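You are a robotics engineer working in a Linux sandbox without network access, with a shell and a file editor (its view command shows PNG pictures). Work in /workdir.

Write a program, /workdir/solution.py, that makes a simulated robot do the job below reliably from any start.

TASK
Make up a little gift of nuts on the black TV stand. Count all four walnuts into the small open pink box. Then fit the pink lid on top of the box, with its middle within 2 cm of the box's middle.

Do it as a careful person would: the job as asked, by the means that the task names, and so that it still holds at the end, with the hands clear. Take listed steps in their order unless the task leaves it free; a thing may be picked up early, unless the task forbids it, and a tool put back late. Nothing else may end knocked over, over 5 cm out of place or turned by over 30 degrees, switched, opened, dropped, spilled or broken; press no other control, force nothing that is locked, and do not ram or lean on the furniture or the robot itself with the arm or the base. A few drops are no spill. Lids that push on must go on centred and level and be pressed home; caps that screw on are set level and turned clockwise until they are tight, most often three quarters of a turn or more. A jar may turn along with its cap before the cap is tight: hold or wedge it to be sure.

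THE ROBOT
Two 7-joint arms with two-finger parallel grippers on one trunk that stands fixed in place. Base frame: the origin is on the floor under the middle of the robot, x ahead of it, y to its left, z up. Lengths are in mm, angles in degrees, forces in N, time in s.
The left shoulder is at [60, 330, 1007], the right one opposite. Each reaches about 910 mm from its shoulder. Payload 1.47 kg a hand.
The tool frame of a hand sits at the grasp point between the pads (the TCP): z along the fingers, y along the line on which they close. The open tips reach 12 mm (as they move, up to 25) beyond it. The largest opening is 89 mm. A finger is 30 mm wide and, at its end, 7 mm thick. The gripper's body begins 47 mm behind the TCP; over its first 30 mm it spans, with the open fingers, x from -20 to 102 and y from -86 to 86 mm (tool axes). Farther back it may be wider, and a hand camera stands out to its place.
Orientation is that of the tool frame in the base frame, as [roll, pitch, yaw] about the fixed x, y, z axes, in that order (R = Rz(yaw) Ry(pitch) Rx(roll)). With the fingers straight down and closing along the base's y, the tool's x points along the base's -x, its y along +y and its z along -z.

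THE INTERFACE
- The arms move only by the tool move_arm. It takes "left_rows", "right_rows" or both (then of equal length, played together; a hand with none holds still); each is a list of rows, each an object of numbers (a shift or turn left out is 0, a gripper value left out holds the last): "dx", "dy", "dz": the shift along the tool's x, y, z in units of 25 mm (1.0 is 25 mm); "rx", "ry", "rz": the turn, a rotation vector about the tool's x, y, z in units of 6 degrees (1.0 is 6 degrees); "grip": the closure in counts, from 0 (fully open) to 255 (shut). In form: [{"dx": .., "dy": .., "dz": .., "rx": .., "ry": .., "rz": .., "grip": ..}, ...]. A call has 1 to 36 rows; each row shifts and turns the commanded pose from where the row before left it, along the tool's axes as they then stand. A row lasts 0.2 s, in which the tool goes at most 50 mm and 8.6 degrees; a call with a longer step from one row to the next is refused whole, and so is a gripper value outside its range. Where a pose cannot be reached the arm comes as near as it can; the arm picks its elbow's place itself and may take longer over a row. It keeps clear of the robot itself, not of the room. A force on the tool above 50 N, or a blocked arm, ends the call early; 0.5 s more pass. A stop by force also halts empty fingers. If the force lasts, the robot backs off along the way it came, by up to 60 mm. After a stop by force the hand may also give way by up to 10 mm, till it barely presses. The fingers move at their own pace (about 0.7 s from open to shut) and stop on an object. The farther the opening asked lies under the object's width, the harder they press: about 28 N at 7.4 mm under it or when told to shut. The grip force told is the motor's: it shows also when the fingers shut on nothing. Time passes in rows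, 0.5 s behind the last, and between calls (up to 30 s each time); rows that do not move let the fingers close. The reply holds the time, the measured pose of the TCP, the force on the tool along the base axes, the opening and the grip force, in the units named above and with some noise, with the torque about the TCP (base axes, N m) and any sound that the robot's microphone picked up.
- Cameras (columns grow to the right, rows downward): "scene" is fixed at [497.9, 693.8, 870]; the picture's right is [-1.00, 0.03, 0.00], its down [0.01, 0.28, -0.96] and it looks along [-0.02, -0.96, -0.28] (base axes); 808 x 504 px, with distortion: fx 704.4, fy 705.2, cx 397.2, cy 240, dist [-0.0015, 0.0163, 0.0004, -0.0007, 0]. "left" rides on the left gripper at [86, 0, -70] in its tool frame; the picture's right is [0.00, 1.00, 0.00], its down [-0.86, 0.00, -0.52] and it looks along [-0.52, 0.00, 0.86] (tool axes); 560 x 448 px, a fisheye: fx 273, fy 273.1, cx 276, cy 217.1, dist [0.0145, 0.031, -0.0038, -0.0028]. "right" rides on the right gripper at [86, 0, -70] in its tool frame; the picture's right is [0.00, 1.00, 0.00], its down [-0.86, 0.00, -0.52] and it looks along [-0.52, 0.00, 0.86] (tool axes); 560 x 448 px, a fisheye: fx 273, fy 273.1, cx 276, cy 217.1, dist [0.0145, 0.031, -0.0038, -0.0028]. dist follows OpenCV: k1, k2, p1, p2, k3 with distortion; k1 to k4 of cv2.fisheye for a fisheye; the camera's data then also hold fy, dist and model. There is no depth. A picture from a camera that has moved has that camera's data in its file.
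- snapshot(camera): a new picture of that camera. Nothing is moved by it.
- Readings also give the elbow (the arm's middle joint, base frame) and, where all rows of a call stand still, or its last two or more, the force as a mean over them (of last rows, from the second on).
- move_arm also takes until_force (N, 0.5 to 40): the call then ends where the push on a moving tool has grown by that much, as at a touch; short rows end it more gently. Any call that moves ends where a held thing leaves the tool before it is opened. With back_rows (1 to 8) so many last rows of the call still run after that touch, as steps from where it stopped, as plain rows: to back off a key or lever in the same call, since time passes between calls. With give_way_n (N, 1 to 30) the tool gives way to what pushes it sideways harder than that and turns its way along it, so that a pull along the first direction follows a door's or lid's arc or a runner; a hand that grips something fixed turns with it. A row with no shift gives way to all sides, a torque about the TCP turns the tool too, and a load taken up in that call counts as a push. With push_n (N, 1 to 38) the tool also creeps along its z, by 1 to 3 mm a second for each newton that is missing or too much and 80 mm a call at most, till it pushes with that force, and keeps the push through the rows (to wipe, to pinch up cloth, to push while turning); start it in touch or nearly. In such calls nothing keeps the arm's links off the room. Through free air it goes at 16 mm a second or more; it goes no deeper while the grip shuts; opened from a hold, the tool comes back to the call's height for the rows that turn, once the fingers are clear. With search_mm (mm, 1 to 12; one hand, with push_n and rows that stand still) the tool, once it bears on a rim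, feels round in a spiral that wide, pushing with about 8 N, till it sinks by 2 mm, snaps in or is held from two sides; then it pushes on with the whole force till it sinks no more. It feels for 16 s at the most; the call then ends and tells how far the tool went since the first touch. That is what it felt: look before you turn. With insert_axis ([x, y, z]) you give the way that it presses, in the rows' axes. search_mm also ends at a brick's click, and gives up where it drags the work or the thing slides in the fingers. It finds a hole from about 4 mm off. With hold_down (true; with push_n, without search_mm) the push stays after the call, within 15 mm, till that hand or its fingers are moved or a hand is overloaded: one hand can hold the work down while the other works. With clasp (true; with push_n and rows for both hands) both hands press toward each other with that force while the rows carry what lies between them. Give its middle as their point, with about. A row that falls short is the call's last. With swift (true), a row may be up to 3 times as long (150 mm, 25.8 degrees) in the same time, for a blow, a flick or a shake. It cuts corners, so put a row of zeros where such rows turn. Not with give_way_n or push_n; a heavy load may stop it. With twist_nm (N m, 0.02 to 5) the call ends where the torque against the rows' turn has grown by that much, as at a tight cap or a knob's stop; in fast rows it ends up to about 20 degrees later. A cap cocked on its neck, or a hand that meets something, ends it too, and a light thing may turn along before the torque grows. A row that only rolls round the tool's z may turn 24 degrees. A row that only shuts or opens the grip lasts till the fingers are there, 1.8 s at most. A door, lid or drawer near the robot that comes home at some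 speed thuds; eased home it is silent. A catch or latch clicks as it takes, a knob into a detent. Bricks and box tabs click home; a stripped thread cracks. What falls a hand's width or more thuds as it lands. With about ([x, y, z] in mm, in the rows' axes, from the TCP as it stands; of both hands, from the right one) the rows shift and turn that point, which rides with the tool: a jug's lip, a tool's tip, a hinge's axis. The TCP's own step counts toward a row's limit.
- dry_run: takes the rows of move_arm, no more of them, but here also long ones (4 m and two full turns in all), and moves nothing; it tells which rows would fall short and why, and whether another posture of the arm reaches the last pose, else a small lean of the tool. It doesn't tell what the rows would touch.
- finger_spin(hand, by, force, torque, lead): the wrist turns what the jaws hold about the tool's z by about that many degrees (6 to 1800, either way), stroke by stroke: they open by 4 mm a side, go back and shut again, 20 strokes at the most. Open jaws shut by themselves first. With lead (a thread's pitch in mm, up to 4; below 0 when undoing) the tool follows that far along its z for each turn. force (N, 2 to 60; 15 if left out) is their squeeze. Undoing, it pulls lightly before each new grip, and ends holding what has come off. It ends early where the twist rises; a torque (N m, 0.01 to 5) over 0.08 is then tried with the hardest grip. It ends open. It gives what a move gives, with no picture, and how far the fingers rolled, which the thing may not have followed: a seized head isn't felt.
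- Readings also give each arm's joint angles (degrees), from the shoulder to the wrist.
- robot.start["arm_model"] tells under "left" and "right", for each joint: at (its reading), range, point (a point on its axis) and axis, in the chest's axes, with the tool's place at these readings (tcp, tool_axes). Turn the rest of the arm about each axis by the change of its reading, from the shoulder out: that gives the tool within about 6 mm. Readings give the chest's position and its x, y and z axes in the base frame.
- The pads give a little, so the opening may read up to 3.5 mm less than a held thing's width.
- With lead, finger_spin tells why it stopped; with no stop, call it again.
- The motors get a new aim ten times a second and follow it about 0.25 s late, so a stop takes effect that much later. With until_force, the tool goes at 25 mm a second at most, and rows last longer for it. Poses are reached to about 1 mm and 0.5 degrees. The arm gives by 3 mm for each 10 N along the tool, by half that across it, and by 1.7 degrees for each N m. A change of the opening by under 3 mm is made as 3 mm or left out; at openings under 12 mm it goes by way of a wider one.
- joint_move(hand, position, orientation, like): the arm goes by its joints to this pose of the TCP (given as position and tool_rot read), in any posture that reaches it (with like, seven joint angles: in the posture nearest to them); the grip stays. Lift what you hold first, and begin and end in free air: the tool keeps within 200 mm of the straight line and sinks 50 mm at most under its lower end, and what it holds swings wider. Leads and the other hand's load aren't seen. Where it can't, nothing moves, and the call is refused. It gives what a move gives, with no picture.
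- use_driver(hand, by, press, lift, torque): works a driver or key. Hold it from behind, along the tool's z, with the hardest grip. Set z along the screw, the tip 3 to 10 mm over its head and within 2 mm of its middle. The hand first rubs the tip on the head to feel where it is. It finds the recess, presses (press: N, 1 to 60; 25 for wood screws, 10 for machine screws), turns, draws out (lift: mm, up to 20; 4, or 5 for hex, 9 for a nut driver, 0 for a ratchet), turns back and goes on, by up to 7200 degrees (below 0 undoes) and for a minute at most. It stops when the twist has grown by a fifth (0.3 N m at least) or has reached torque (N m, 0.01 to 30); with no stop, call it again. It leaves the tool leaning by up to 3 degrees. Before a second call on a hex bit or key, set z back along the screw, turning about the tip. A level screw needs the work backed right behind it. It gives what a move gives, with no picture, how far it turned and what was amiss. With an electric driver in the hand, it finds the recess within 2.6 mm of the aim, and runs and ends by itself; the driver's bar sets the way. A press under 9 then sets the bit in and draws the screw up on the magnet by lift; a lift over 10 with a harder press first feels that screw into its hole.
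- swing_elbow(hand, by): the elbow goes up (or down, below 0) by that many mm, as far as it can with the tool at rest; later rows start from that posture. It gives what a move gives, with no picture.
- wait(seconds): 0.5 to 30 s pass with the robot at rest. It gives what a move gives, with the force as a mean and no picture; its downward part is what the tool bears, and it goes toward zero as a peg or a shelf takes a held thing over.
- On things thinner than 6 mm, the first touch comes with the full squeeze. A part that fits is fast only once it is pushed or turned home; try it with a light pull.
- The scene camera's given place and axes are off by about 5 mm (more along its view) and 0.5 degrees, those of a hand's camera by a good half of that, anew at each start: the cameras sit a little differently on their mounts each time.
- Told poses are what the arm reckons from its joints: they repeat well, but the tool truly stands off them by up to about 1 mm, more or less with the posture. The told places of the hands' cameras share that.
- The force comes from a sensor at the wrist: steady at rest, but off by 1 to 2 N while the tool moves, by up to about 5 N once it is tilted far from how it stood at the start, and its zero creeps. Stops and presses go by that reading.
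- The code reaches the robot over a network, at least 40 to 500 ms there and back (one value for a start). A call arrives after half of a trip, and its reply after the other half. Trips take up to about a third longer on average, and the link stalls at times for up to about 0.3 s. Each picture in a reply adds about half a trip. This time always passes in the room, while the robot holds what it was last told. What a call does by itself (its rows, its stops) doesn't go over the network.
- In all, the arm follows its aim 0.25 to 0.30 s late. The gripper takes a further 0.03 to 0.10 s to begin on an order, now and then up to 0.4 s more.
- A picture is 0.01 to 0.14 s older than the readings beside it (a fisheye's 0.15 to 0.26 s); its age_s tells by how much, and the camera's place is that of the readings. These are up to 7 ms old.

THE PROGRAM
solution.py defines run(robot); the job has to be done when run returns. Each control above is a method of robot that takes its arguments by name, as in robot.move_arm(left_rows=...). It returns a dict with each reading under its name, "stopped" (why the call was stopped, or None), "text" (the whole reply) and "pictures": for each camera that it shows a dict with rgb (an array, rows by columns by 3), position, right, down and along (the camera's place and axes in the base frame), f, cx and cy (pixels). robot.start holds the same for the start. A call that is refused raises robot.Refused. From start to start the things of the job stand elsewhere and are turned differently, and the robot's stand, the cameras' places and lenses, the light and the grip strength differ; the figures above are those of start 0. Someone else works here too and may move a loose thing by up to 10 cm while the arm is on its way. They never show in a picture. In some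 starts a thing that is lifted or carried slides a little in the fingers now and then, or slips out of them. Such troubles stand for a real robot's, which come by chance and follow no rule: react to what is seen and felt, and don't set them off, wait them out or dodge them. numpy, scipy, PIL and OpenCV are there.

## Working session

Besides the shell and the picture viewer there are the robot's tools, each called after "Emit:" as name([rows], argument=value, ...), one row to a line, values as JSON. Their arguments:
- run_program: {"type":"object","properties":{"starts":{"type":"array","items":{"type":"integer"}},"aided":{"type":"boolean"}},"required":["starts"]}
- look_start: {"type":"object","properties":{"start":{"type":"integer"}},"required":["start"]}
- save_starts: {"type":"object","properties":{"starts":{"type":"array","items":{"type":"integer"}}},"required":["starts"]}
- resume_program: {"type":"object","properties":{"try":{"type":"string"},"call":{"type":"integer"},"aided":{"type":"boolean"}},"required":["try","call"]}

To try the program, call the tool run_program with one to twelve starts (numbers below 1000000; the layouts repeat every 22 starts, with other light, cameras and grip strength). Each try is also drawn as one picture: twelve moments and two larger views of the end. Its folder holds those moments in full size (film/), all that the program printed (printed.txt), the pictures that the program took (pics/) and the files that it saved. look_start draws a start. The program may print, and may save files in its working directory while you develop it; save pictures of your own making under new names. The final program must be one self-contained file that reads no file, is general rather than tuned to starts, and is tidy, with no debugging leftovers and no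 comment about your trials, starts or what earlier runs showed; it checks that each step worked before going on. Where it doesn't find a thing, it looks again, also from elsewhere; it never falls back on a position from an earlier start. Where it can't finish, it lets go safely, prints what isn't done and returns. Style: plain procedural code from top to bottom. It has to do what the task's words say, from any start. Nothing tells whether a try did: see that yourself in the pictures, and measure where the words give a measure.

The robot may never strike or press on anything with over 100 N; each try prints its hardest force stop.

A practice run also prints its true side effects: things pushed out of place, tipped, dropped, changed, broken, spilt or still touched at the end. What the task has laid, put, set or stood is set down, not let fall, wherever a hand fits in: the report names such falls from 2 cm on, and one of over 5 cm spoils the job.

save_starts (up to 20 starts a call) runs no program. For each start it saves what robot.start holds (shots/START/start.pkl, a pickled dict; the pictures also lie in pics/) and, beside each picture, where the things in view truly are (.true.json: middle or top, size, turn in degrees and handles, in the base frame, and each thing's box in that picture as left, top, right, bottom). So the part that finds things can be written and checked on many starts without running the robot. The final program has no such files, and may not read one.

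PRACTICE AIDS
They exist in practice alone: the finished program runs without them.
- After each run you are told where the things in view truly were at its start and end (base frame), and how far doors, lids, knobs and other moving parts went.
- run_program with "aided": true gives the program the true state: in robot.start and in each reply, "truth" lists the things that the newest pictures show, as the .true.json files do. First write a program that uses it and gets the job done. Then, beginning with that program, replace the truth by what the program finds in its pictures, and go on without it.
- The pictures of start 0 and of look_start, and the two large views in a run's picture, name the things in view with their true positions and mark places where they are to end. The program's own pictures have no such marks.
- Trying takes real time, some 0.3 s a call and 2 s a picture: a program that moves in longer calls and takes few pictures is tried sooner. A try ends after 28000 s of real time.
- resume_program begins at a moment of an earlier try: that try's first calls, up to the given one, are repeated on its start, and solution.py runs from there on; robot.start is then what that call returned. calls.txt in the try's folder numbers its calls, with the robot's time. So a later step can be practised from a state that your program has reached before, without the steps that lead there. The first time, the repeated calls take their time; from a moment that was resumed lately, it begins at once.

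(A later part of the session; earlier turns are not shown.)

```bash
cd /workdir; cat > dump.py <<'E'
import pickle,json,numpy as np
for s in range(40):
    d=pickle.load(open(f'shots/{s}/start.pkl','rb'))
    T={}
    for c in ['scene','left','right']:
        for t in json.load(open(f'shots/{s}/pics/000_{c}.true.json'))['things']:
            T[(t['name'],tuple(t['centre']))]=t
    print('---',s,'L',d['left_position'],d['left_tool_rot'],'R',d['right_position'],d['right_tool_rot'],'chest',d['chest position'], 'cam',d['pictures']['scene']['position'])
    if s<24:
      for k in sorted(T):
        t=T[k]; print('    ',t['name'],t['centre'],t['size'],t['yaw'],t['tilt'],t['foot_top_z'])
E
python3 dump.py
```

```text
--- 0 L [638.8, 42.6, 817.7] [-180.0, 0.0, 179.9] R [329.0, -211.6, 855.0] [179.9, 0.0, 179.9] chest [0.1, -0.1, 1007.0] cam [497.9 693.8 870. ]
     bead box [569.0, -20.0, 498.0] [82.0, 72.0, 76.0] 153.0 0 [460.0, 536.0]
     bead box lid [707.0, 25.0, 468.0] [90.0, 80.0, 16.0] 36.0 0 [460.0, 476.0]
     glass paperweight [370.0, -384.0, 491.0] [72.0, 72.0, 62.0] -114.0 0 [460.0, 522.0]
     pedestal bowl [487.0, -420.0, 537.0] [300.0, 292.0, 155.0] -114.0 0 [460.0, 615.0]
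     tablet case [470.0, -226.0, 466.0] [170.0, 110.0, 12.0] -106.0 0 [460.0, 472.0]
     walnut [430.0, -240.0, 487.0] [36.0, 31.0, 30.0] 180.0 0 [472.0, 502.0]
     walnut [470.0, -290.0, 487.0] [36.0, 31.0, 30.0] 180.0 0 [472.0, 502.0]
     walnut [470.0, -170.0, 487.0] [36.0, 31.0, 30.0] 180.0 0 [472.0, 502.0]
     walnut [500.0, -220.0, 487.0] [36.0, 31.0, 30.0] 180.0 0 [472.0, 502.0]
--- 1 L [352.2, 170.9, 811.5] [-180.0, 0.0, -180.0] R [501.7, -178.5, 755.7] [180.0, 0.0, 180.0] chest [-0.1, -0.0, 1007.2] cam [  84.  -521.2  909.7]
     bead box [523.0, 198.0, 498.0] [82.0, 72.0, 76.0] 47.0 0 [460.0, 536.0]
     bead box lid [672.0, 185.0, 468.0] [90.0, 80.0, 16.0] 139.0 0 [460.0, 476.0]
     glass paperweight [674.0, -292.0, 491.0] [72.0, 72.0, 62.0] -69.0 0 [460.0, 522.0]
     old telephone handset [764.0, -381.0, 504.0] [50.0, 180.0, 28.0] -57.0 0 [490.0, 518.0]
     pedestal bowl [783.0, -235.0, 537.0] [300.0, 292.0, 155.0] -69.0 0 [460.0, 615.0]
     slim telephone [764.0, -381.0, 475.0] [62.0, 170.0, 30.0] -57.0 0 [460.0, 490.0]
     tablet case [633.0, -110.0, 466.0] [170.0, 110.0, 12.0] -61.0 0 [460.0, 472.0]
     walnut [594.0, -71.0, 487.0] [36.0, 31.0, 30.0] -135.0 0 [472.0, 502.0]
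     walnut [615.0, -148.0, 487.0] [36.0, 31.0, 30.0] -135.0 0 [472.0, 502.0]
     walnut [651.0, -85.0, 487.0] [36.0, 31.0, 30.0] -135.0 0 [472.0, 502.0]
     walnut [679.0, -155.0, 487.0] [36.0, 31.0, 30.0] -135.0 0 [472.0, 502.0]
--- 2 L [499.3, 168.5, 761.2] [-180.0, 0.0, 180.0] R [621.3, -204.8, 845.3] [180.0, 0.0, -180.0] chest [-0.1, -0.1, 1007.1] cam [ -44.3 -764.9 1103.7]
     bead box [733.0, 188.0, 498.0] [82.0, 72.0, 76.0] 71.0 0 [460.0, 536.0]
     bead box lid [620.0, 113.0, 468.0] [90.0, 80.0, 16.0] -117.0 0 [460.0, 476.0]
     glass paperweight [674.0, -292.0, 491.0] [72.0, 72.0, 62.0] -69.0 0 [460.0, 522.0]
     old telephone handset [764.0, -381.0, 504.0] [50.0, 180.0, 28.0] -57.0 0 [490.0, 518.0]
     pedestal bowl [783.0, -235.0, 537.0] [300.0, 292.0, 155.0] -69.0 0 [460.0, 615.0]
     slim telephone [764.0, -381.0, 475.0] [62.0, 170.0, 30.0] -57.0 0 [460.0, 490.0]
     tablet case [633.0, -110.0, 466.0] [170.0, 110.0, 12.0] -61.0 0 [460.0, 472.0]
     walnut [588.0, -105.0, 487.0] [36.0, 31.0, 30.0] 37.0 0 [472.0, 502.0]
     walnut [615.0, -148.0, 487.0] [36.0, 31.0, 30.0] -135.0 0 [472.0, 502.0]
     walnut [630.0, -44.0, 487.0] [36.0, 31.0, 30.0] -97.0 0 [472.0, 502.0]
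     walnut [679.0, -155.0, 487.0] [36.0, 31.0, 30.0] -135.0 0 [472.0, 502.0]
--- 3 L [320.2, 225.3, 782.4] [-180.0, 0.0, -179.9] R [479.2, -113.6, 757.1] [-180.0, 0.0, -179.9] chest [0.1, -0.1, 1006.9] cam [ 333.7 -650.6  835.6]
     bead box [631.0, 212.0, 498.0] [82.0, 72.0, 76.0] 88.0 0 [460.0, 536.0]
     bead box lid [530.0, 321.0, 468.0] [90.0, 80.0, 16.0] 73.0 0 [460.0, 476.0]
     glass paperweight [639.0, -186.0, 491.0] [72.0, 72.0, 62.0] -69.0 0 [460.0, 522.0]
     old telephone handset [729.0, -275.0, 504.0] [50.0, 180.0, 28.0] -57.0 0 [490.0, 518.0]
     pedestal bowl [747.0, -129.0, 537.0] [300.0, 292.0, 155.0] -69.0 0 [460.0, 615.0]
     slim telephone [729.0, -275.0, 475.0] [62.0, 170.0, 30.0] -57.0 0 [460.0, 490.0]
     tablet case [598.0, -4.0, 466.0] [170.0, 110.0, 12.0] -61.0 0 [460.0, 472.0]
     walnut [559.0, 35.0, 487.0] [36.0, 31.0, 30.0] -135.0 0 [472.0, 502.0]
     walnut [580.0, -42.0, 487.0] [36.0, 31.0, 30.0] -135.0 0 [472.0, 502.0]
     walnut [615.0, 21.0, 487.0] [36.0, 31.0, 30.0] -135.0 0 [472.0, 502.0]
     walnut [643.0, -49.0, 487.0] [36.0, 31.0, 30.0] -135.0 0 [472.0, 502.0]
--- 4 L [321.9, 222.4, 850.5] [180.0, 0.0, -179.9] R [627.6, -202.2, 752.6] [-180.0, 0.1, 180.0] chest [0.0, 0.0, 1007.0] cam [ 157.8 -520.6  806. ]
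     bead box [551.0, 206.0, 498.0] [82.0, 72.0, 76.0] -29.0 0 [460.0, 536.0]
     bead box lid [688.0, 279.0, 468.0] [90.0, 80.0, 16.0] -33.0 0 [460.0, 476.0]
     glass paperweight [674.0, -151.0, 491.0] [72.0, 72.0, 62.0] -69.0 0 [460.0, 522.0]
     old telephone handset [764.0, -240.0, 504.0] [50.0, 180.0, 28.0] -57.0 0 [490.0, 518.0]
     pedestal bowl [783.0, -93.0, 537.0] [300.0, 292.0, 155.0] -69.0 0 [460.0, 615.0]
     slim telephone [764.0, -240.0, 475.0] [62.0, 170.0, 30.0] -57.0 0 [460.0, 490.0]
     tablet case [633.0, 31.0, 466.0] [170.0, 110.0, 12.0] -61.0 0 [460.0, 472.0]
     walnut [590.0, 81.0, 487.0] [36.0, 31.0, 30.0] 172.0 0 [472.0, 502.0]
     walnut [615.0, -7.0, 487.0] [36.0, 31.0, 30.0] -135.0 0 [472.0, 502.0]
     walnut [651.0, 57.0, 487.0] [36.0, 31.0, 30.0] -135.0 0 [472.0, 502.0]
     walnut [679.0, -14.0, 487.0] [36.0, 31.0, 30.0] -135.0 0 [472.0, 502.0]
--- 5 L [354.5, 166.7, 815.0] [-180.0, 0.0, -180.0] R [481.7, -249.2, 803.7] [180.0, 0.0, -179.9] chest [-0.1, -0.1, 1007.1] cam [  346.6 -1072.    917.5]
     bead box [660.0, 110.0, 498.0] [82.0, 72.0, 76.0] -111.0 0 [460.0, 536.0]
     bead box lid [606.0, 240.0, 468.0] [90.0, 80.0, 16.0] -153.0 0 [460.0, 476.0]
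     glass paperweight [674.0, -292.0, 491.0] [72.0, 72.0, 62.0] -69.0 0 [460.0, 522.0]
     old telephone handset [764.0, -381.0, 504.0] [50.0, 180.0, 28.0] -57.0 0 [490.0, 518.0]
     pedestal bowl [783.0, -235.0, 537.0] [300.0, 292.0, 155.0] -69.0 0 [460.0, 615.0]
     tablet case [633.0, -110.0, 466.0] [170.0, 110.0, 12.0] -61.0 0 [460.0, 472.0]
     walnut [615.0, -148.0, 487.0] [36.0, 31.0, 30.0] -135.0 0 [472.0, 502.0]
     walnut [621.0, -45.0, 487.0] [36.0, 31.0, 30.0] -152.0 0 [472.0, 502.0]
     walnut [651.0, -85.0, 487.0] [36.0, 31.0, 30.0] -135.0 0 [472.0, 502.0]
     walnut [679.0, -155.0, 487.0] [36.0, 31.0, 30.0] -135.0 0 [472.0, 502.0]
--- 6 L [372.2, 275.1, 820.8] [-180.0, 0.0, 180.0] R [536.6, -155.9, 751.6] [180.0, -0.1, 179.9] chest [0.0, -0.1, 1007.1] cam [ 242.5 -511.9  881.3]
     bead box [588.0, 190.0, 498.0] [82.0, 72.0, 76.0] 24.0 0 [460.0, 536.0]
     bead box lid [705.0, 309.0, 468.0] [90.0, 80.0, 16.0] 0.0 0 [460.0, 476.0]
     glass paperweight [710.0, -187.0, 491.0] [72.0, 72.0, 62.0] -69.0 0 [460.0, 522.0]
     old telephone handset [799.0, -275.0, 504.0] [50.0, 180.0, 28.0] -57.0 0 [490.0, 518.0]
     pedestal bowl [818.0, -129.0, 537.0] [300.0, 292.0, 155.0] -69.0 0 [460.0, 615.0]
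     slim telephone [799.0, -275.0, 475.0] [62.0, 170.0, 30.0] -57.0 0 [460.0, 490.0]
     tablet case [669.0, -4.0, 466.0] [170.0, 110.0, 12.0] -61.0 0 [460.0, 472.0]
     walnut [629.0, 35.0, 487.0] [36.0, 31.0, 30.0] -135.0 0 [472.0, 502.0]
     walnut [651.0, -42.0, 487.0] [36.0, 31.0, 30.0] -135.0 0 [472.0, 502.0]
     walnut [686.0, 21.0, 487.0] [36.0, 31.0, 30.0] -135.0 0 [472.0, 502.0]
     walnut [714.0, -49.0, 487.0] [36.0, 31.0, 30.0] -135.0 0 [472.0, 502.0]
--- 7 L [483.5, 175.2, 801.1] [180.0, 0.0, 180.0] R [516.8, -194.9, 794.5] [-180.0, 0.0, 180.0] chest [0.2, 0.3, 1007.0] cam [ 163.6 -592.   862.9]
     bead box [488.0, 190.0, 498.0] [82.0, 72.0, 76.0] 45.0 0 [460.0, 536.0]
     bead box lid [721.0, 174.0, 468.0] [90.0, 80.0, 16.0] 56.0 0 [460.0, 476.0]
     glass paperweight [674.0, -292.0, 491.0] [72.0, 72.0, 62.0] -69.0 0 [460.0, 522.0]
     old telephone handset [764.0, -381.0, 504.0] [50.0, 180.0, 28.0] -57.0 0 [490.0, 518.0]
     pedestal bowl [783.0, -235.0, 537.0] [300.0, 292.0, 155.0] -69.0 0 [460.0, 615.0]
     slim telephone [764.0, -381.0, 475.0] [62.0, 170.0, 30.0] -57.0 0 [460.0, 490.0]
     tablet case [633.0, -110.0, 466.0] [170.0, 110.0, 12.0] -61.0 0 [460.0, 472.0]
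     walnut [594.0, -71.0, 487.0] [36.0, 31.0, 30.0] -135.0 0 [472.0, 502.0]
     walnut [615.0, -148.0, 487.0] [36.0, 31.0, 30.0] -135.0 0 [472.0, 502.0]
     walnut [651.0, -85.0, 487.0] [36.0, 31.0, 30.0] -135.0 0 [472.0, 502.0]
     walnut [679.0, -155.0, 487.0] [36.0, 31.0, 30.0] -135.0 0 [472.0, 502.0]
--- 8 L [444.2, 129.9, 758.4] [180.0, 0.0, 179.9] R [230.6, -568.8, 816.0] [-180.0, 0.0, 180.0] chest [-0.1, 0.0, 1007.1] cam [131.9 594.8 854.8]
     bead box [731.0, -1.0, 498.0] [82.0, 72.0, 76.0] -157.0 0 [460.0, 536.0]
     bead box lid [619.0, 78.0, 468.0] [90.0, 80.0, 16.0] -79.0 0 [460.0, 476.0]
     glass paperweight [370.0, -384.0, 491.0] [72.0, 72.0, 62.0] -114.0 0 [460.0, 522.0]
     old telephone handset [371.0, -510.0, 504.0] [50.0, 180.0, 28.0] -102.0 0 [490.0, 518.0]
     pedestal bowl [487.0, -420.0, 537.0] [300.0, 292.0, 155.0] -114.0 0 [460.0, 615.0]
     slim telephone [371.0, -510.0, 475.0] [62.0, 170.0, 30.0] -102.0 0 [460.0, 490.0]
     walnut [430.0, -240.0, 487.0] [36.0, 31.0, 30.0] 180.0 0 [472.0, 502.0]
     walnut [470.0, -290.0, 487.0] [36.0, 31.0, 30.0] 180.0 0 [472.0, 502.0]
     walnut [470.0, -170.0, 487.0] [36.0, 31.0, 30.0] 180.0 0 [472.0, 502.0]
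     walnut [520.0, -184.0, 487.0] [36.0, 31.0, 30.0] -80.0 0 [472.0, 502.0]
--- 9 L [577.5, 276.7, 820.8] [180.0, 0.0, 180.0] R [531.2, -115.9, 761.9] [-180.0, 0.0, -180.0] chest [0.1, -0.1, 1007.0] cam [-14.7 573.3 909.9]
     bead box [584.0, 151.0, 498.0] [82.0, 72.0, 76.0] -178.0 0 [460.0, 536.0]
     bead box lid [636.0, 303.0, 468.0] [90.0, 80.0, 16.0] 76.0 0 [460.0, 476.0]
     glass paperweight [674.0, -222.0, 491.0] [72.0, 72.0, 62.0] -69.0 0 [460.0, 522.0]
     old telephone handset [764.0, -310.0, 504.0] [50.0, 180.0, 28.0] -57.0 0 [490.0, 518.0]
     pedestal bowl [783.0, -164.0, 537.0] [300.0, 292.0, 155.0] -69.0 0 [460.0, 615.0]
     slim telephone [764.0, -310.0, 475.0] [62.0, 170.0, 30.0] -57.0 0 [460.0, 490.0]
     tablet case [633.0, -39.0, 466.0] [170.0, 110.0, 12.0] -61.0 0 [460.0, 472.0]
     walnut [587.0, -7.0, 487.0] [36.0, 31.0, 30.0] -29.0 0 [472.0, 502.0]
     walnut [615.0, -78.0, 487.0] [36.0, 31.0, 30.0] -135.0 0 [472.0, 502.0]
     walnut [651.0, -14.0, 487.0] [36.0, 31.0, 30.0] -135.0 0 [472.0, 502.0]
     walnut [679.0, -85.0, 487.0] [36.0, 31.0, 30.0] -135.0 0 [472.0, 502.0]
--- 10 L [618.7, 167.2, 854.4] [180.0, 0.0, -180.0] R [359.4, -291.8, 816.3] [-180.0, 0.0, 180.0] chest [0.0, 0.1, 1006.9] cam [302.  632.1 946.8]
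     bead box [608.0, 83.0, 498.0] [82.0, 72.0, 76.0] 142.0 0 [460.0, 536.0]
     bead box lid [687.0, -48.0, 468.0] [90.0, 80.0, 16.0] 113.0 0 [460.0, 476.0]
     glass paperweight [370.0, -384.0, 491.0] [72.0, 72.0, 62.0] -114.0 0 [460.0, 522.0]
     old telephone handset [370.0, -510.0, 504.0] [50.0, 180.0, 28.0] -102.0 0 [490.0, 518.0]
     pedestal bowl [487.0, -420.0, 537.0] [300.0, 292.0, 155.0] -114.0 0 [460.0, 615.0]
     slim telephone [370.0, -510.0, 475.0] [62.0, 170.0, 30.0] -102.0 0 [460.0, 490.0]
     tablet case [470.0, -226.0, 466.0] [170.0, 110.0, 12.0] -106.0 0 [460.0, 472.0]
     walnut [430.0, -240.0, 487.0] [36.0, 31.0, 30.0] 180.0 0 [472.0, 502.0]
     walnut [470.0, -290.0, 487.0] [36.0, 31.0, 30.0] 180.0 0 [472.0, 502.0]
     walnut [487.0, -163.0, 487.0] [36.0, 31.0, 30.0] -176.0 0 [472.0, 502.0]
     walnut [500.0, -220.0, 487.0] [36.0, 31.0, 30.0] 180.0 0 [472.0, 502.0]
--- 11 L [349.5, 176.3, 806.2] [180.0, 0.0, 180.0] R [575.3, -186.7, 856.7] [-180.0, 0.0, -180.0] chest [0.1, 0.1, 1007.1] cam [ 227.8 -691.8  919.3]
     bead box [523.0, 127.0, 498.0] [82.0, 72.0, 76.0] -163.0 0 [460.0, 536.0]
     bead box lid [460.0, 237.0, 468.0] [90.0, 80.0, 16.0] -166.0 0 [460.0, 476.0]
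     glass paperweight [604.0, -222.0, 491.0] [72.0, 72.0, 62.0] -69.0 0 [460.0, 522.0]
     old telephone handset [693.0, -310.0, 504.0] [50.0, 180.0, 28.0] -57.0 0 [490.0, 518.0]
     pedestal bowl [712.0, -164.0, 537.0] [300.0, 292.0, 155.0] -69.0 0 [460.0, 615.0]
     slim telephone [693.0, -310.0, 475.0] [62.0, 170.0, 30.0] -57.0 0 [460.0, 490.0]
     tablet case [562.0, -39.0, 466.0] [170.0, 110.0, 12.0] -61.0 0 [460.0, 472.0]
     walnut [513.0, -27.0, 487.0] [36.0, 31.0, 30.0] -37.0 0 [472.0, 502.0]
     walnut [544.0, -78.0, 487.0] [36.0, 31.0, 30.0] -135.0 0 [472.0, 502.0]
     walnut [580.0, -14.0, 487.0] [36.0, 31.0, 30.0] -135.0 0 [472.0, 502.0]
     walnut [608.0, -85.0, 487.0] [36.0, 31.0, 30.0] -135.0 0 [472.0, 502.0]
--- 12 L [333.0, 207.0, 852.8] [180.0, 0.1, 180.0] R [535.4, -167.8, 839.0] [-180.0, 0.1, -180.0] chest [-0.2, 0.0, 1006.7] cam [ 135.9 -475.5  966.5]
     bead box [543.0, 236.0, 498.0] [82.0, 72.0, 76.0] 66.0 0 [460.0, 536.0]
     bead box lid [695.0, 224.0, 468.0] [90.0, 80.0, 16.0] 21.0 0 [460.0, 476.0]
     glass paperweight [674.0, -222.0, 491.0] [72.0, 72.0, 62.0] -69.0 0 [460.0, 522.0]
     old telephone handset [764.0, -310.0, 504.0] [50.0, 180.0, 28.0] -57.0 0 [490.0, 518.0]
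     pedestal bowl [783.0, -164.0, 537.0] [300.0, 292.0, 155.0] -69.0 0 [460.0, 615.0]
     tablet case [633.0, -39.0, 466.0] [170.0, 110.0, 12.0] -61.0 0 [460.0, 472.0]
     walnut [578.0, -6.0, 487.0] [36.0, 31.0, 30.0] -111.0 0 [472.0, 502.0]
     walnut [615.0, -78.0, 487.0] [36.0, 31.0, 30.0] -135.0 0 [472.0, 502.0]
     walnut [651.0, -14.0, 487.0] [36.0, 31.0, 30.0] -135.0 0 [472.0, 502.0]
     walnut [679.0, -85.0, 487.0] [36.0, 31.0, 30.0] -135.0 0 [472.0, 502.0]
--- 13 L [331.8, 208.6, 747.8] [180.0, 0.1, -179.9] R [625.1, -168.5, 850.0] [179.9, 0.0, 180.0] chest [-0.1, 0.1, 1007.0] cam [ 121.5 -539.   941.7]
     bead box [649.0, 171.0, 498.0] [82.0, 72.0, 76.0] -55.0 0 [460.0, 536.0]
     bead box lid [565.0, 311.0, 468.0] [90.0, 80.0, 16.0] 156.0 0 [460.0, 476.0]
     glass paperweight [639.0, -186.0, 491.0] [72.0, 72.0, 62.0] -69.0 0 [460.0, 522.0]
     old telephone handset [729.0, -275.0, 504.0] [50.0, 180.0, 28.0] -57.0 0 [490.0, 518.0]
     pedestal bowl [747.0, -129.0, 537.0] [300.0, 292.0, 155.0] -69.0 0 [460.0, 615.0]
     slim telephone [729.0, -275.0, 475.0] [62.0, 170.0, 30.0] -57.0 0 [460.0, 490.0]
     tablet case [598.0, -4.0, 466.0] [170.0, 110.0, 12.0] -61.0 0 [460.0, 472.0]
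     walnut [559.0, 35.0, 487.0] [36.0, 31.0, 30.0] -135.0 0 [472.0, 502.0]
     walnut [580.0, -42.0, 487.0] [36.0, 31.0, 30.0] -135.0 0 [472.0, 502.0]
     walnut [615.0, 21.0, 487.0] [36.0, 31.0, 30.0] -135.0 0 [472.0, 502.0]
     walnut [643.0, -49.0, 487.0] [36.0, 31.0, 30.0] -135.0 0 [472.0, 502.0]
--- 14 L [335.8, 201.4, 822.8] [180.0, 0.0, 180.0] R [613.3, -104.1, 828.3] [-180.0, 0.1, 180.0] chest [0.2, 0.0, 1006.9] cam [-230.4  838.9  971.9]
     bead box [570.0, 211.0, 498.0] [82.0, 72.0, 76.0] -154.0 0 [460.0, 536.0]
     bead box lid [687.0, 304.0, 468.0] [90.0, 80.0, 16.0] 75.0 0 [460.0, 476.0]
     glass paperweight [710.0, -186.0, 491.0] [72.0, 72.0, 62.0] -69.0 0 [460.0, 522.0]
     old telephone handset [799.0, -275.0, 504.0] [50.0, 180.0, 28.0] -57.0 0 [490.0, 518.0]
     pedestal bowl [818.0, -129.0, 537.0] [300.0, 292.0, 155.0] -69.0 0 [460.0, 615.0]
     slim telephone [799.0, -275.0, 475.0] [62.0, 170.0, 30.0] -57.0 0 [460.0, 490.0]
     tablet case [669.0, -4.0, 466.0] [170.0, 110.0, 12.0] -61.0 0 [460.0, 472.0]
     walnut [639.0, 45.0, 487.0] [36.0, 31.0, 30.0] 19.0 0 [472.0, 502.0]
     walnut [651.0, -42.0, 487.0] [36.0, 31.0, 30.0] -135.0 0 [472.0, 502.0]
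     walnut [686.0, 21.0, 487.0] [36.0, 31.0, 30.0] -135.0 0 [472.0, 502.0]
     walnut [714.0, -49.0, 487.0] [36.0, 31.0, 30.0] -135.0 0 [472.0, 502.0]
--- 15 L [346.1, 183.4, 768.6] [-180.0, 0.0, -180.0] R [580.8, -259.4, 820.8] [-180.0, 0.0, 180.0] chest [-0.2, -0.0, 1007.2] cam [  98.9 -538.1  939.6]
     bead box [655.0, 230.0, 498.0] [82.0, 72.0, 76.0] 22.0 0 [460.0, 536.0]
     bead box lid [528.0, 134.0, 468.0] [90.0, 80.0, 16.0] 159.0 0 [460.0, 476.0]
     glass paperweight [674.0, -292.0, 491.0] [72.0, 72.0, 62.0] -69.0 0 [460.0, 522.0]
     old telephone handset [764.0, -381.0, 504.0] [50.0, 180.0, 28.0] -57.0 0 [490.0, 518.0]
     pedestal bowl [783.0, -235.0, 537.0] [300.0, 292.0, 155.0] -69.0 0 [460.0, 615.0]
     slim telephone [764.0, -381.0, 475.0] [62.0, 170.0, 30.0] -57.0 0 [460.0, 490.0]
     tablet case [633.0, -110.0, 466.0] [170.0, 110.0, 12.0] -61.0 0 [460.0, 472.0]
     walnut [590.0, -102.0, 487.0] [36.0, 31.0, 30.0] 136.0 0 [472.0, 502.0]
     walnut [615.0, -148.0, 487.0] [36.0, 31.0, 30.0] -135.0 0 [472.0, 502.0]
     walnut [651.0, -85.0, 487.0] [36.0, 31.0, 30.0] -135.0 0 [472.0, 502.0]
     walnut [679.0, -155.0, 487.0] [36.0, 31.0, 30.0] -135.0 0 [472.0, 502.0]
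--- 16 L [357.1, 161.2, 850.9] [180.0, 0.0, -179.9] R [586.7, -269.2, 790.9] [180.0, 0.0, -180.0] chest [-0.0, -0.0, 1006.9] cam [ 153.2 -590.9  909.2]
     bead box [686.0, 51.0, 498.0] [82.0, 72.0, 76.0] -93.0 0 [460.0, 536.0]
     bead box lid [602.0, 157.0, 468.0] [90.0, 80.0, 16.0] -127.0 0 [460.0, 476.0]
     glass paperweight [674.0, -292.0, 491.0] [72.0, 72.0, 62.0] -69.0 0 [460.0, 522.0]
     old telephone handset [764.0, -381.0, 504.0] [50.0, 180.0, 28.0] -57.0 0 [490.0, 518.0]
     pedestal bowl [783.0, -235.0, 537.0] [300.0, 292.0, 155.0] -69.0 0 [460.0, 615.0]
     slim telephone [764.0, -381.0, 475.0] [62.0, 170.0, 30.0] -57.0 0 [460.0, 490.0]
     tablet case [633.0, -110.0, 466.0] [170.0, 110.0, 12.0] -61.0 0 [460.0, 472.0]
     walnut [594.0, -71.0, 487.0] [36.0, 31.0, 30.0] -135.0 0 [472.0, 502.0]
     walnut [615.0, -148.0, 487.0] [36.0, 31.0, 30.0] -135.0 0 [472.0, 502.0]
     walnut [651.0, -85.0, 487.0] [36.0, 31.0, 30.0] -135.0 0 [472.0, 502.0]
     walnut [679.0, -155.0, 487.0] [36.0, 31.0, 30.0] -135.0 0 [472.0, 502.0]
--- 17 L [341.4, 192.0, 802.5] [179.9, 0.0, 180.0] R [504.9, -156.9, 811.8] [-180.0, 0.0, 180.0] chest [-0.2, -0.0, 1007.0] cam [  48.5 -871.6 1050.1]
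     bead box [496.0, 162.0, 498.0] [82.0, 72.0, 76.0] 95.0 0 [460.0, 536.0]
     bead box lid [579.0, 244.0, 468.0] [90.0, 80.0, 16.0] 43.0 0 [460.0, 476.0]
     glass paperweight [639.0, -257.0, 491.0] [72.0, 72.0, 62.0] -69.0 0 [460.0, 522.0]
     old telephone handset [729.0, -346.0, 504.0] [50.0, 180.0, 28.0] -57.0 0 [490.0, 518.0]
     pedestal bowl [747.0, -200.0, 537.0] [300.0, 292.0, 155.0] -69.0 0 [460.0, 615.0]
     slim telephone [729.0, -346.0, 475.0] [62.0, 170.0, 30.0] -57.0 0 [460.0, 490.0]
     tablet case [598.0, -75.0, 466.0] [170.0, 110.0, 12.0] -61.0 0 [460.0, 472.0]
     walnut [549.0, -29.0, 487.0] [36.0, 31.0, 30.0] 147.0 0 [472.0, 502.0]
     walnut [580.0, -113.0, 487.0] [36.0, 31.0, 30.0] -135.0 0 [472.0, 502.0]
     walnut [615.0, -49.0, 487.0] [36.0, 31.0, 30.0] -135.0 0 [472.0, 502.0]
     walnut [643.0, -120.0, 487.0] [36.0, 31.0, 30.0] -135.0 0 [472.0, 502.0]
--- 18 L [346.1, 183.2, 843.6] [180.0, 0.0, -179.9] R [474.7, -216.1, 782.7] [179.9, 0.0, -180.0] chest [0.1, -0.1, 1007.0] cam [ 235.2 -651.2  910.3]
     bead box [620.0, 172.0, 498.0] [82.0, 72.0, 76.0] 127.0 0 [460.0, 536.0]
     bead box lid [499.0, 221.0, 468.0] [90.0, 80.0, 16.0] -95.0 0 [460.0, 476.0]
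     glass paperweight [639.0, -257.0, 491.0] [72.0, 72.0, 62.0] -69.0 0 [460.0, 522.0]
     old telephone handset [729.0, -346.0, 504.0] [50.0, 180.0, 28.0] -57.0 0 [490.0, 518.0]
     pedestal bowl [747.0, -199.0, 537.0] [300.0, 292.0, 155.0] -69.0 0 [460.0, 615.0]
     slim telephone [729.0, -346.0, 475.0] [62.0, 170.0, 30.0] -57.0 0 [460.0, 490.0]
     tablet case [598.0, -75.0, 466.0] [170.0, 110.0, 12.0] -61.0 0 [460.0, 472.0]
     walnut [538.0, -40.0, 487.0] [36.0, 31.0, 30.0] -114.0 0 [472.0, 502.0]
     walnut [580.0, -113.0, 487.0] [36.0, 31.0, 30.0] -135.0 0 [472.0, 502.0]
     walnut [615.0, -49.0, 487.0] [36.0, 31.0, 30.0] -135.0 0 [472.0, 502.0]
     walnut [643.0, -120.0, 487.0] [36.0, 31.0, 30.0] -135.0 0 [472.0, 502.0]
--- 19 L [466.7, 212.8, 779.4] [180.0, 0.0, -180.0] R [587.5, -256.2, 812.5] [-180.0, 0.0, -179.9] chest [-0.0, -0.1, 1007.0] cam [ 48.9 518.8 840.8]
     bead box [651.0, 92.0, 498.0] [82.0, 72.0, 76.0] 51.0 0 [460.0, 536.0]
     bead box lid [519.0, 72.0, 468.0] [90.0, 80.0, 16.0] 140.0 0 [460.0, 476.0]
     glass paperweight [639.0, -257.0, 491.0] [72.0, 72.0, 62.0] -69.0 0 [460.0, 522.0]
     old telephone handset [729.0, -346.0, 504.0] [50.0, 180.0, 28.0] -57.0 0 [490.0, 518.0]
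     pedestal bowl [747.0, -199.0, 537.0] [300.0, 292.0, 155.0] -69.0 0 [460.0, 615.0]
     slim telephone [729.0, -346.0, 475.0] [62.0, 170.0, 30.0] -57.0 0 [460.0, 490.0]
     tablet case [598.0, -75.0, 466.0] [170.0, 110.0, 12.0] -61.0 0 [460.0, 472.0]
     walnut [568.0, -26.0, 487.0] [36.0, 31.0, 30.0] 67.0 0 [472.0, 502.0]
     walnut [580.0, -113.0, 487.0] [36.0, 31.0, 30.0] -135.0 0 [472.0, 502.0]
     walnut [615.0, -49.0, 487.0] [36.0, 31.0, 30.0] -135.0 0 [472.0, 502.0]
     walnut [643.0, -120.0, 487.0] [36.0, 31.0, 30.0] -135.0 0 [472.0, 502.0]
--- 20 L [332.0, 207.7, 776.3] [-180.0, 0.0, 179.9] R [571.6, -239.2, 776.7] [179.9, 0.0, 179.9] chest [-0.1, 0.1, 1007.0] cam [  94.5 -958.1  905.9]
     bead box [486.0, 236.0, 498.0] [82.0, 72.0, 76.0] -58.0 0 [460.0, 536.0]
     bead box lid [683.0, 164.0, 468.0] [90.0, 80.0, 16.0] -10.0 0 [460.0, 476.0]
     glass paperweight [639.0, -257.0, 491.0] [72.0, 72.0, 62.0] -69.0 0 [460.0, 522.0]
     old telephone handset [729.0, -346.0, 504.0] [50.0, 180.0, 28.0] -57.0 0 [490.0, 518.0]
     pedestal bowl [747.0, -199.0, 537.0] [300.0, 292.0, 155.0] -69.0 0 [460.0, 615.0]
     slim telephone [729.0, -346.0, 475.0] [62.0, 170.0, 30.0] -57.0 0 [460.0, 490.0]
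     tablet case [598.0, -75.0, 466.0] [170.0, 110.0, 12.0] -61.0 0 [460.0, 472.0]
     walnut [569.0, -15.0, 487.0] [36.0, 31.0, 30.0] 32.0 0 [472.0, 502.0]
     walnut [580.0, -113.0, 487.0] [36.0, 31.0, 30.0] -135.0 0 [472.0, 502.0]
     walnut [615.0, -49.0, 487.0] [36.0, 31.0, 30.0] -135.0 0 [472.0, 502.0]
     walnut [643.0, -120.0, 487.0] [36.0, 31.0, 30.0] -135.0 0 [472.0, 502.0]
--- 21 L [559.1, 25.4, 811.8] [-180.0, 0.0, 179.9] R [316.8, -337.8, 798.8] [-179.9, 0.0, -180.0] chest [0.2, -0.0, 1007.1] cam [178.  929.7 868.6]
     bead box [534.0, -91.0, 498.0] [82.0, 72.0, 76.0] 16.0 0 [460.0, 536.0]
     bead box lid [673.0, -89.0, 468.0] [90.0, 80.0, 16.0] 10.0 0 [460.0, 476.0]
     glass paperweight [320.0, -434.0, 491.0] [72.0, 72.0, 62.0] -114.0 0 [460.0, 522.0]
     old telephone handset [320.0, -560.0, 504.0] [50.0, 180.0, 28.0] -102.0 0 [490.0, 518.0]
     pedestal bowl [437.0, -470.0, 537.0] [300.0, 292.0, 155.0] -114.0 0 [460.0, 615.0]
     slim telephone [320.0, -560.0, 475.0] [62.0, 170.0, 30.0] -102.0 0 [460.0, 490.0]
     tablet case [420.0, -276.0, 466.0] [170.0, 110.0, 12.0] -106.0 0 [460.0, 472.0]
     walnut [380.0, -290.0, 487.0] [36.0, 31.0, 30.0] 180.0 0 [472.0, 502.0]
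     walnut [420.0, -340.0, 487.0] [36.0, 31.0, 30.0] 180.0 0 [472.0, 502.0]
     walnut [450.0, -270.0, 487.0] [36.0, 31.0, 30.0] 180.0 0 [472.0, 502.0]
     walnut [452.0, -218.0, 487.0] [36.0, 31.0, 30.0] -45.0 0 [472.0, 502.0]
--- 22 L [656.6, 108.6, 820.4] [-180.0, 0.1, 180.0] R [364.5, -284.1, 855.3] [-180.0, -0.1, -180.0] chest [0.0, -0.1, 1007.0] cam [216.9 609.3 981.5]
     bead box [569.0, -20.0, 498.0] [82.0, 72.0, 76.0] 153.0 0 [460.0, 536.0]
     bead box lid [707.0, 25.0, 468.0] [90.0, 80.0, 16.0] 36.0 0 [460.0, 476.0]
     glass paperweight [370.0, -384.0, 491.0] [72.0, 72.0, 62.0] -114.0 0 [460.0, 522.0]
     old telephone handset [370.0, -510.0, 504.0] [50.0, 180.0, 28.0] -102.0 0 [490.0, 518.0]
     pedestal bowl [487.0, -420.0, 537.0] [300.0, 292.0, 155.0] -114.0 0 [460.0, 615.0]
     slim telephone [370.0, -510.0, 475.0] [62.0, 170.0, 30.0] -102.0 0 [460.0, 490.0]
     tablet case [470.0, -226.0, 466.0] [170.0, 110.0, 12.0] -106.0 0 [460.0, 472.0]
     walnut [430.0, -240.0, 487.0] [36.0, 31.0, 30.0] 180.0 0 [472.0, 502.0]
     walnut [470.0, -290.0, 487.0] [36.0, 31.0, 30.0] 180.0 0 [472.0, 502.0]
     walnut [470.0, -170.0, 487.0] [36.0, 31.0, 30.0] 180.0 0 [472.0, 502.0]
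     walnut [500.0, -220.0, 487.0] [36.0, 31.0, 30.0] 180.0 0 [472.0, 502.0]
--- 23 L [340.2, 194.2, 754.9] [-180.0, 0.0, 180.0] R [488.3, -152.1, 811.2] [179.9, 0.0, 180.0] chest [0.0, 0.1, 1007.1] cam [ 335.2 -647.   906.2]
     bead box [523.0, 198.0, 498.0] [82.0, 72.0, 76.0] 47.0 0 [460.0, 536.0]
     bead box lid [672.0, 185.0, 468.0] [90.0, 80.0, 16.0] 138.0 0 [460.0, 476.0]
     glass paperweight [674.0, -293.0, 491.0] [72.0, 72.0, 62.0] -69.0 0 [460.0, 522.0]
     pedestal bowl [783.0, -235.0, 537.0] [300.0, 292.0, 155.0] -69.0 0 [460.0, 615.0]
     tablet case [633.0, -110.0, 466.0] [170.0, 110.0, 12.0] -61.0 0 [460.0, 472.0]
     walnut [594.0, -71.0, 487.0] [36.0, 31.0, 30.0] -135.0 0 [472.0, 502.0]
     walnut [615.0, -148.0, 487.0] [36.0, 31.0, 30.0] -135.0 0 [472.0, 502.0]
     walnut [651.0, -85.0, 487.0] [36.0, 31.0, 30.0] -135.0 0 [472.0, 502.0]
     walnut [679.0, -156.0, 487.0] [36.0, 31.0, 30.0] -135.0 0 [472.0, 502.0]
--- 24 L [364.0, 144.1, 827.5] [-180.0, 0.0, 180.0] R [530.9, -202.3, 801.6] [-180.0, 0.0, 180.0] chest [-0.2, -0.1, 1007.1] cam [   6.5 -847.9  973.9]
--- 25 L [385.2, 256.2, 820.4] [180.0, 0.0, -180.0] R [580.8, -672.3, 870.6] [180.0, 0.0, -179.9] chest [-0.1, -0.1, 1007.0] cam [  420.3 -1119.9   901.5]
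--- 26 L [331.4, 208.9, 803.8] [-180.0, 0.0, -180.0] R [641.5, -118.4, 855.4] [-180.0, 0.0, 180.0] chest [0.2, 0.1, 1007.0] cam [ 31.2 589.2 960.1]
--- 27 L [421.8, 190.9, 750.0] [-180.0, 0.0, 180.0] R [429.0, -173.0, 753.4] [-180.0, 0.0, -180.0] chest [0.1, -0.1, 1006.9] cam [  94.4 -569.5  918.2]
--- 28 L [373.1, 273.3, 754.7] [-179.9, 0.0, -179.9] R [576.5, -107.3, 814.6] [180.0, 0.0, -179.9] chest [-0.1, 0.0, 1007.2] cam [ 283.  -505.8  947.7]
--- 29 L [361.6, 150.0, 805.4] [180.0, 0.0, 179.9] R [515.6, -200.2, 756.9] [-180.0, 0.0, -180.0] chest [0.0, 0.0, 1006.9] cam [ 111.3 -541.4  916.9]
--- 30 L [627.9, 184.1, 853.6] [-180.0, -0.1, -180.0] R [357.6, -294.0, 793.3] [180.0, 0.1, -179.9] chest [-0.0, 0.1, 1006.8] cam [145.7 608.3 865.8]
--- 31 L [354.6, 165.3, 794.2] [-179.9, 0.0, 180.0] R [620.9, -211.2, 812.0] [-180.0, 0.1, 180.0] chest [0.1, 0.1, 1007.0] cam [ 189.4 -573.4  943.6]
--- 32 L [599.6, 168.4, 827.8] [-180.0, 0.0, 180.0] R [227.9, -570.1, 782.1] [179.8, -0.1, 179.7] chest [0.0, 0.2, 1006.9] cam [ 175.   571.  1036.1]
--- 33 L [343.8, 186.9, 829.6] [-179.9, 0.1, -180.0] R [465.2, -177.9, 815.8] [179.9, 0.1, -180.0] chest [-0.1, 0.1, 1007.1] cam [  80.8 -578.   979.8]
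--- 34 L [472.3, 217.3, 748.8] [-179.9, 0.1, 179.8] R [467.1, -179.1, 770.2] [-180.0, 0.1, 179.9] chest [0.1, 0.1, 1007.2] cam [ -62.3 -748.9 1054.8]
--- 35 L [343.0, 189.2, 782.8] [180.0, 0.0, 180.0] R [494.1, -147.6, 787.7] [-179.9, 0.1, -179.9] chest [-0.1, -0.1, 1006.8] cam [ 105.1 -495.6  975.4]
--- 36 L [337.0, 199.3, 815.8] [-179.9, 0.0, -180.0] R [592.7, -176.8, 794.1] [180.0, 0.0, 180.0] chest [0.1, -0.1, 1006.8] cam [ 263.3 -503.4  975.9]
--- 37 L [350.8, 173.9, 827.8] [-179.9, 0.0, 180.0] R [591.5, -246.7, 841.8] [180.0, 0.0, -180.0] chest [-0.0, -0.1, 1007.1] cam [  99.9 -555.5  893.3]
--- 38 L [571.4, 170.9, 856.6] [180.0, 0.0, 180.0] R [533.1, -277.0, 796.6] [-180.0, 0.1, -180.0] chest [0.1, 0.0, 1006.8] cam [  55.4 -582.2  810.6]
--- 39 L [419.4, 194.9, 761.6] [-180.0, 0.0, -180.0] R [462.3, -169.8, 757.5] [-180.0, 0.0, -180.0] chest [-0.1, 0.1, 1007.0] cam [ 209.7 -583.3  932.2]
```

```bash
cd /workdir; cat > mont.py <<'E'
import pickle,numpy as np,cv2,sys
from PIL import Image
def mont(starts,name):
    rows=[]
    for s in starts:
        d=pickle.load(open(f'shots/{s}/start.pkl','rb'))['pictures']
        ims=[np.array(Image.fromarray(d[c]['rgb']).resize((int(d[c]['rgb'].shape[1]*448/d[c]['rgb'].shape[0]),448))) for c in ['scene','left','right']]
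        rows.append(np.hstack(ims))
    w=min(r.shape[1] for r in rows)
    Image.fromarray(np.vstack([r[:,:w] for r in rows])).save(name)
mont([1,2,3],'m1.png');mont([4,5,8],'m2.png');mont([9,14,21],'m3.png')
E
python3 mont.py
```

```text
(no output)
```

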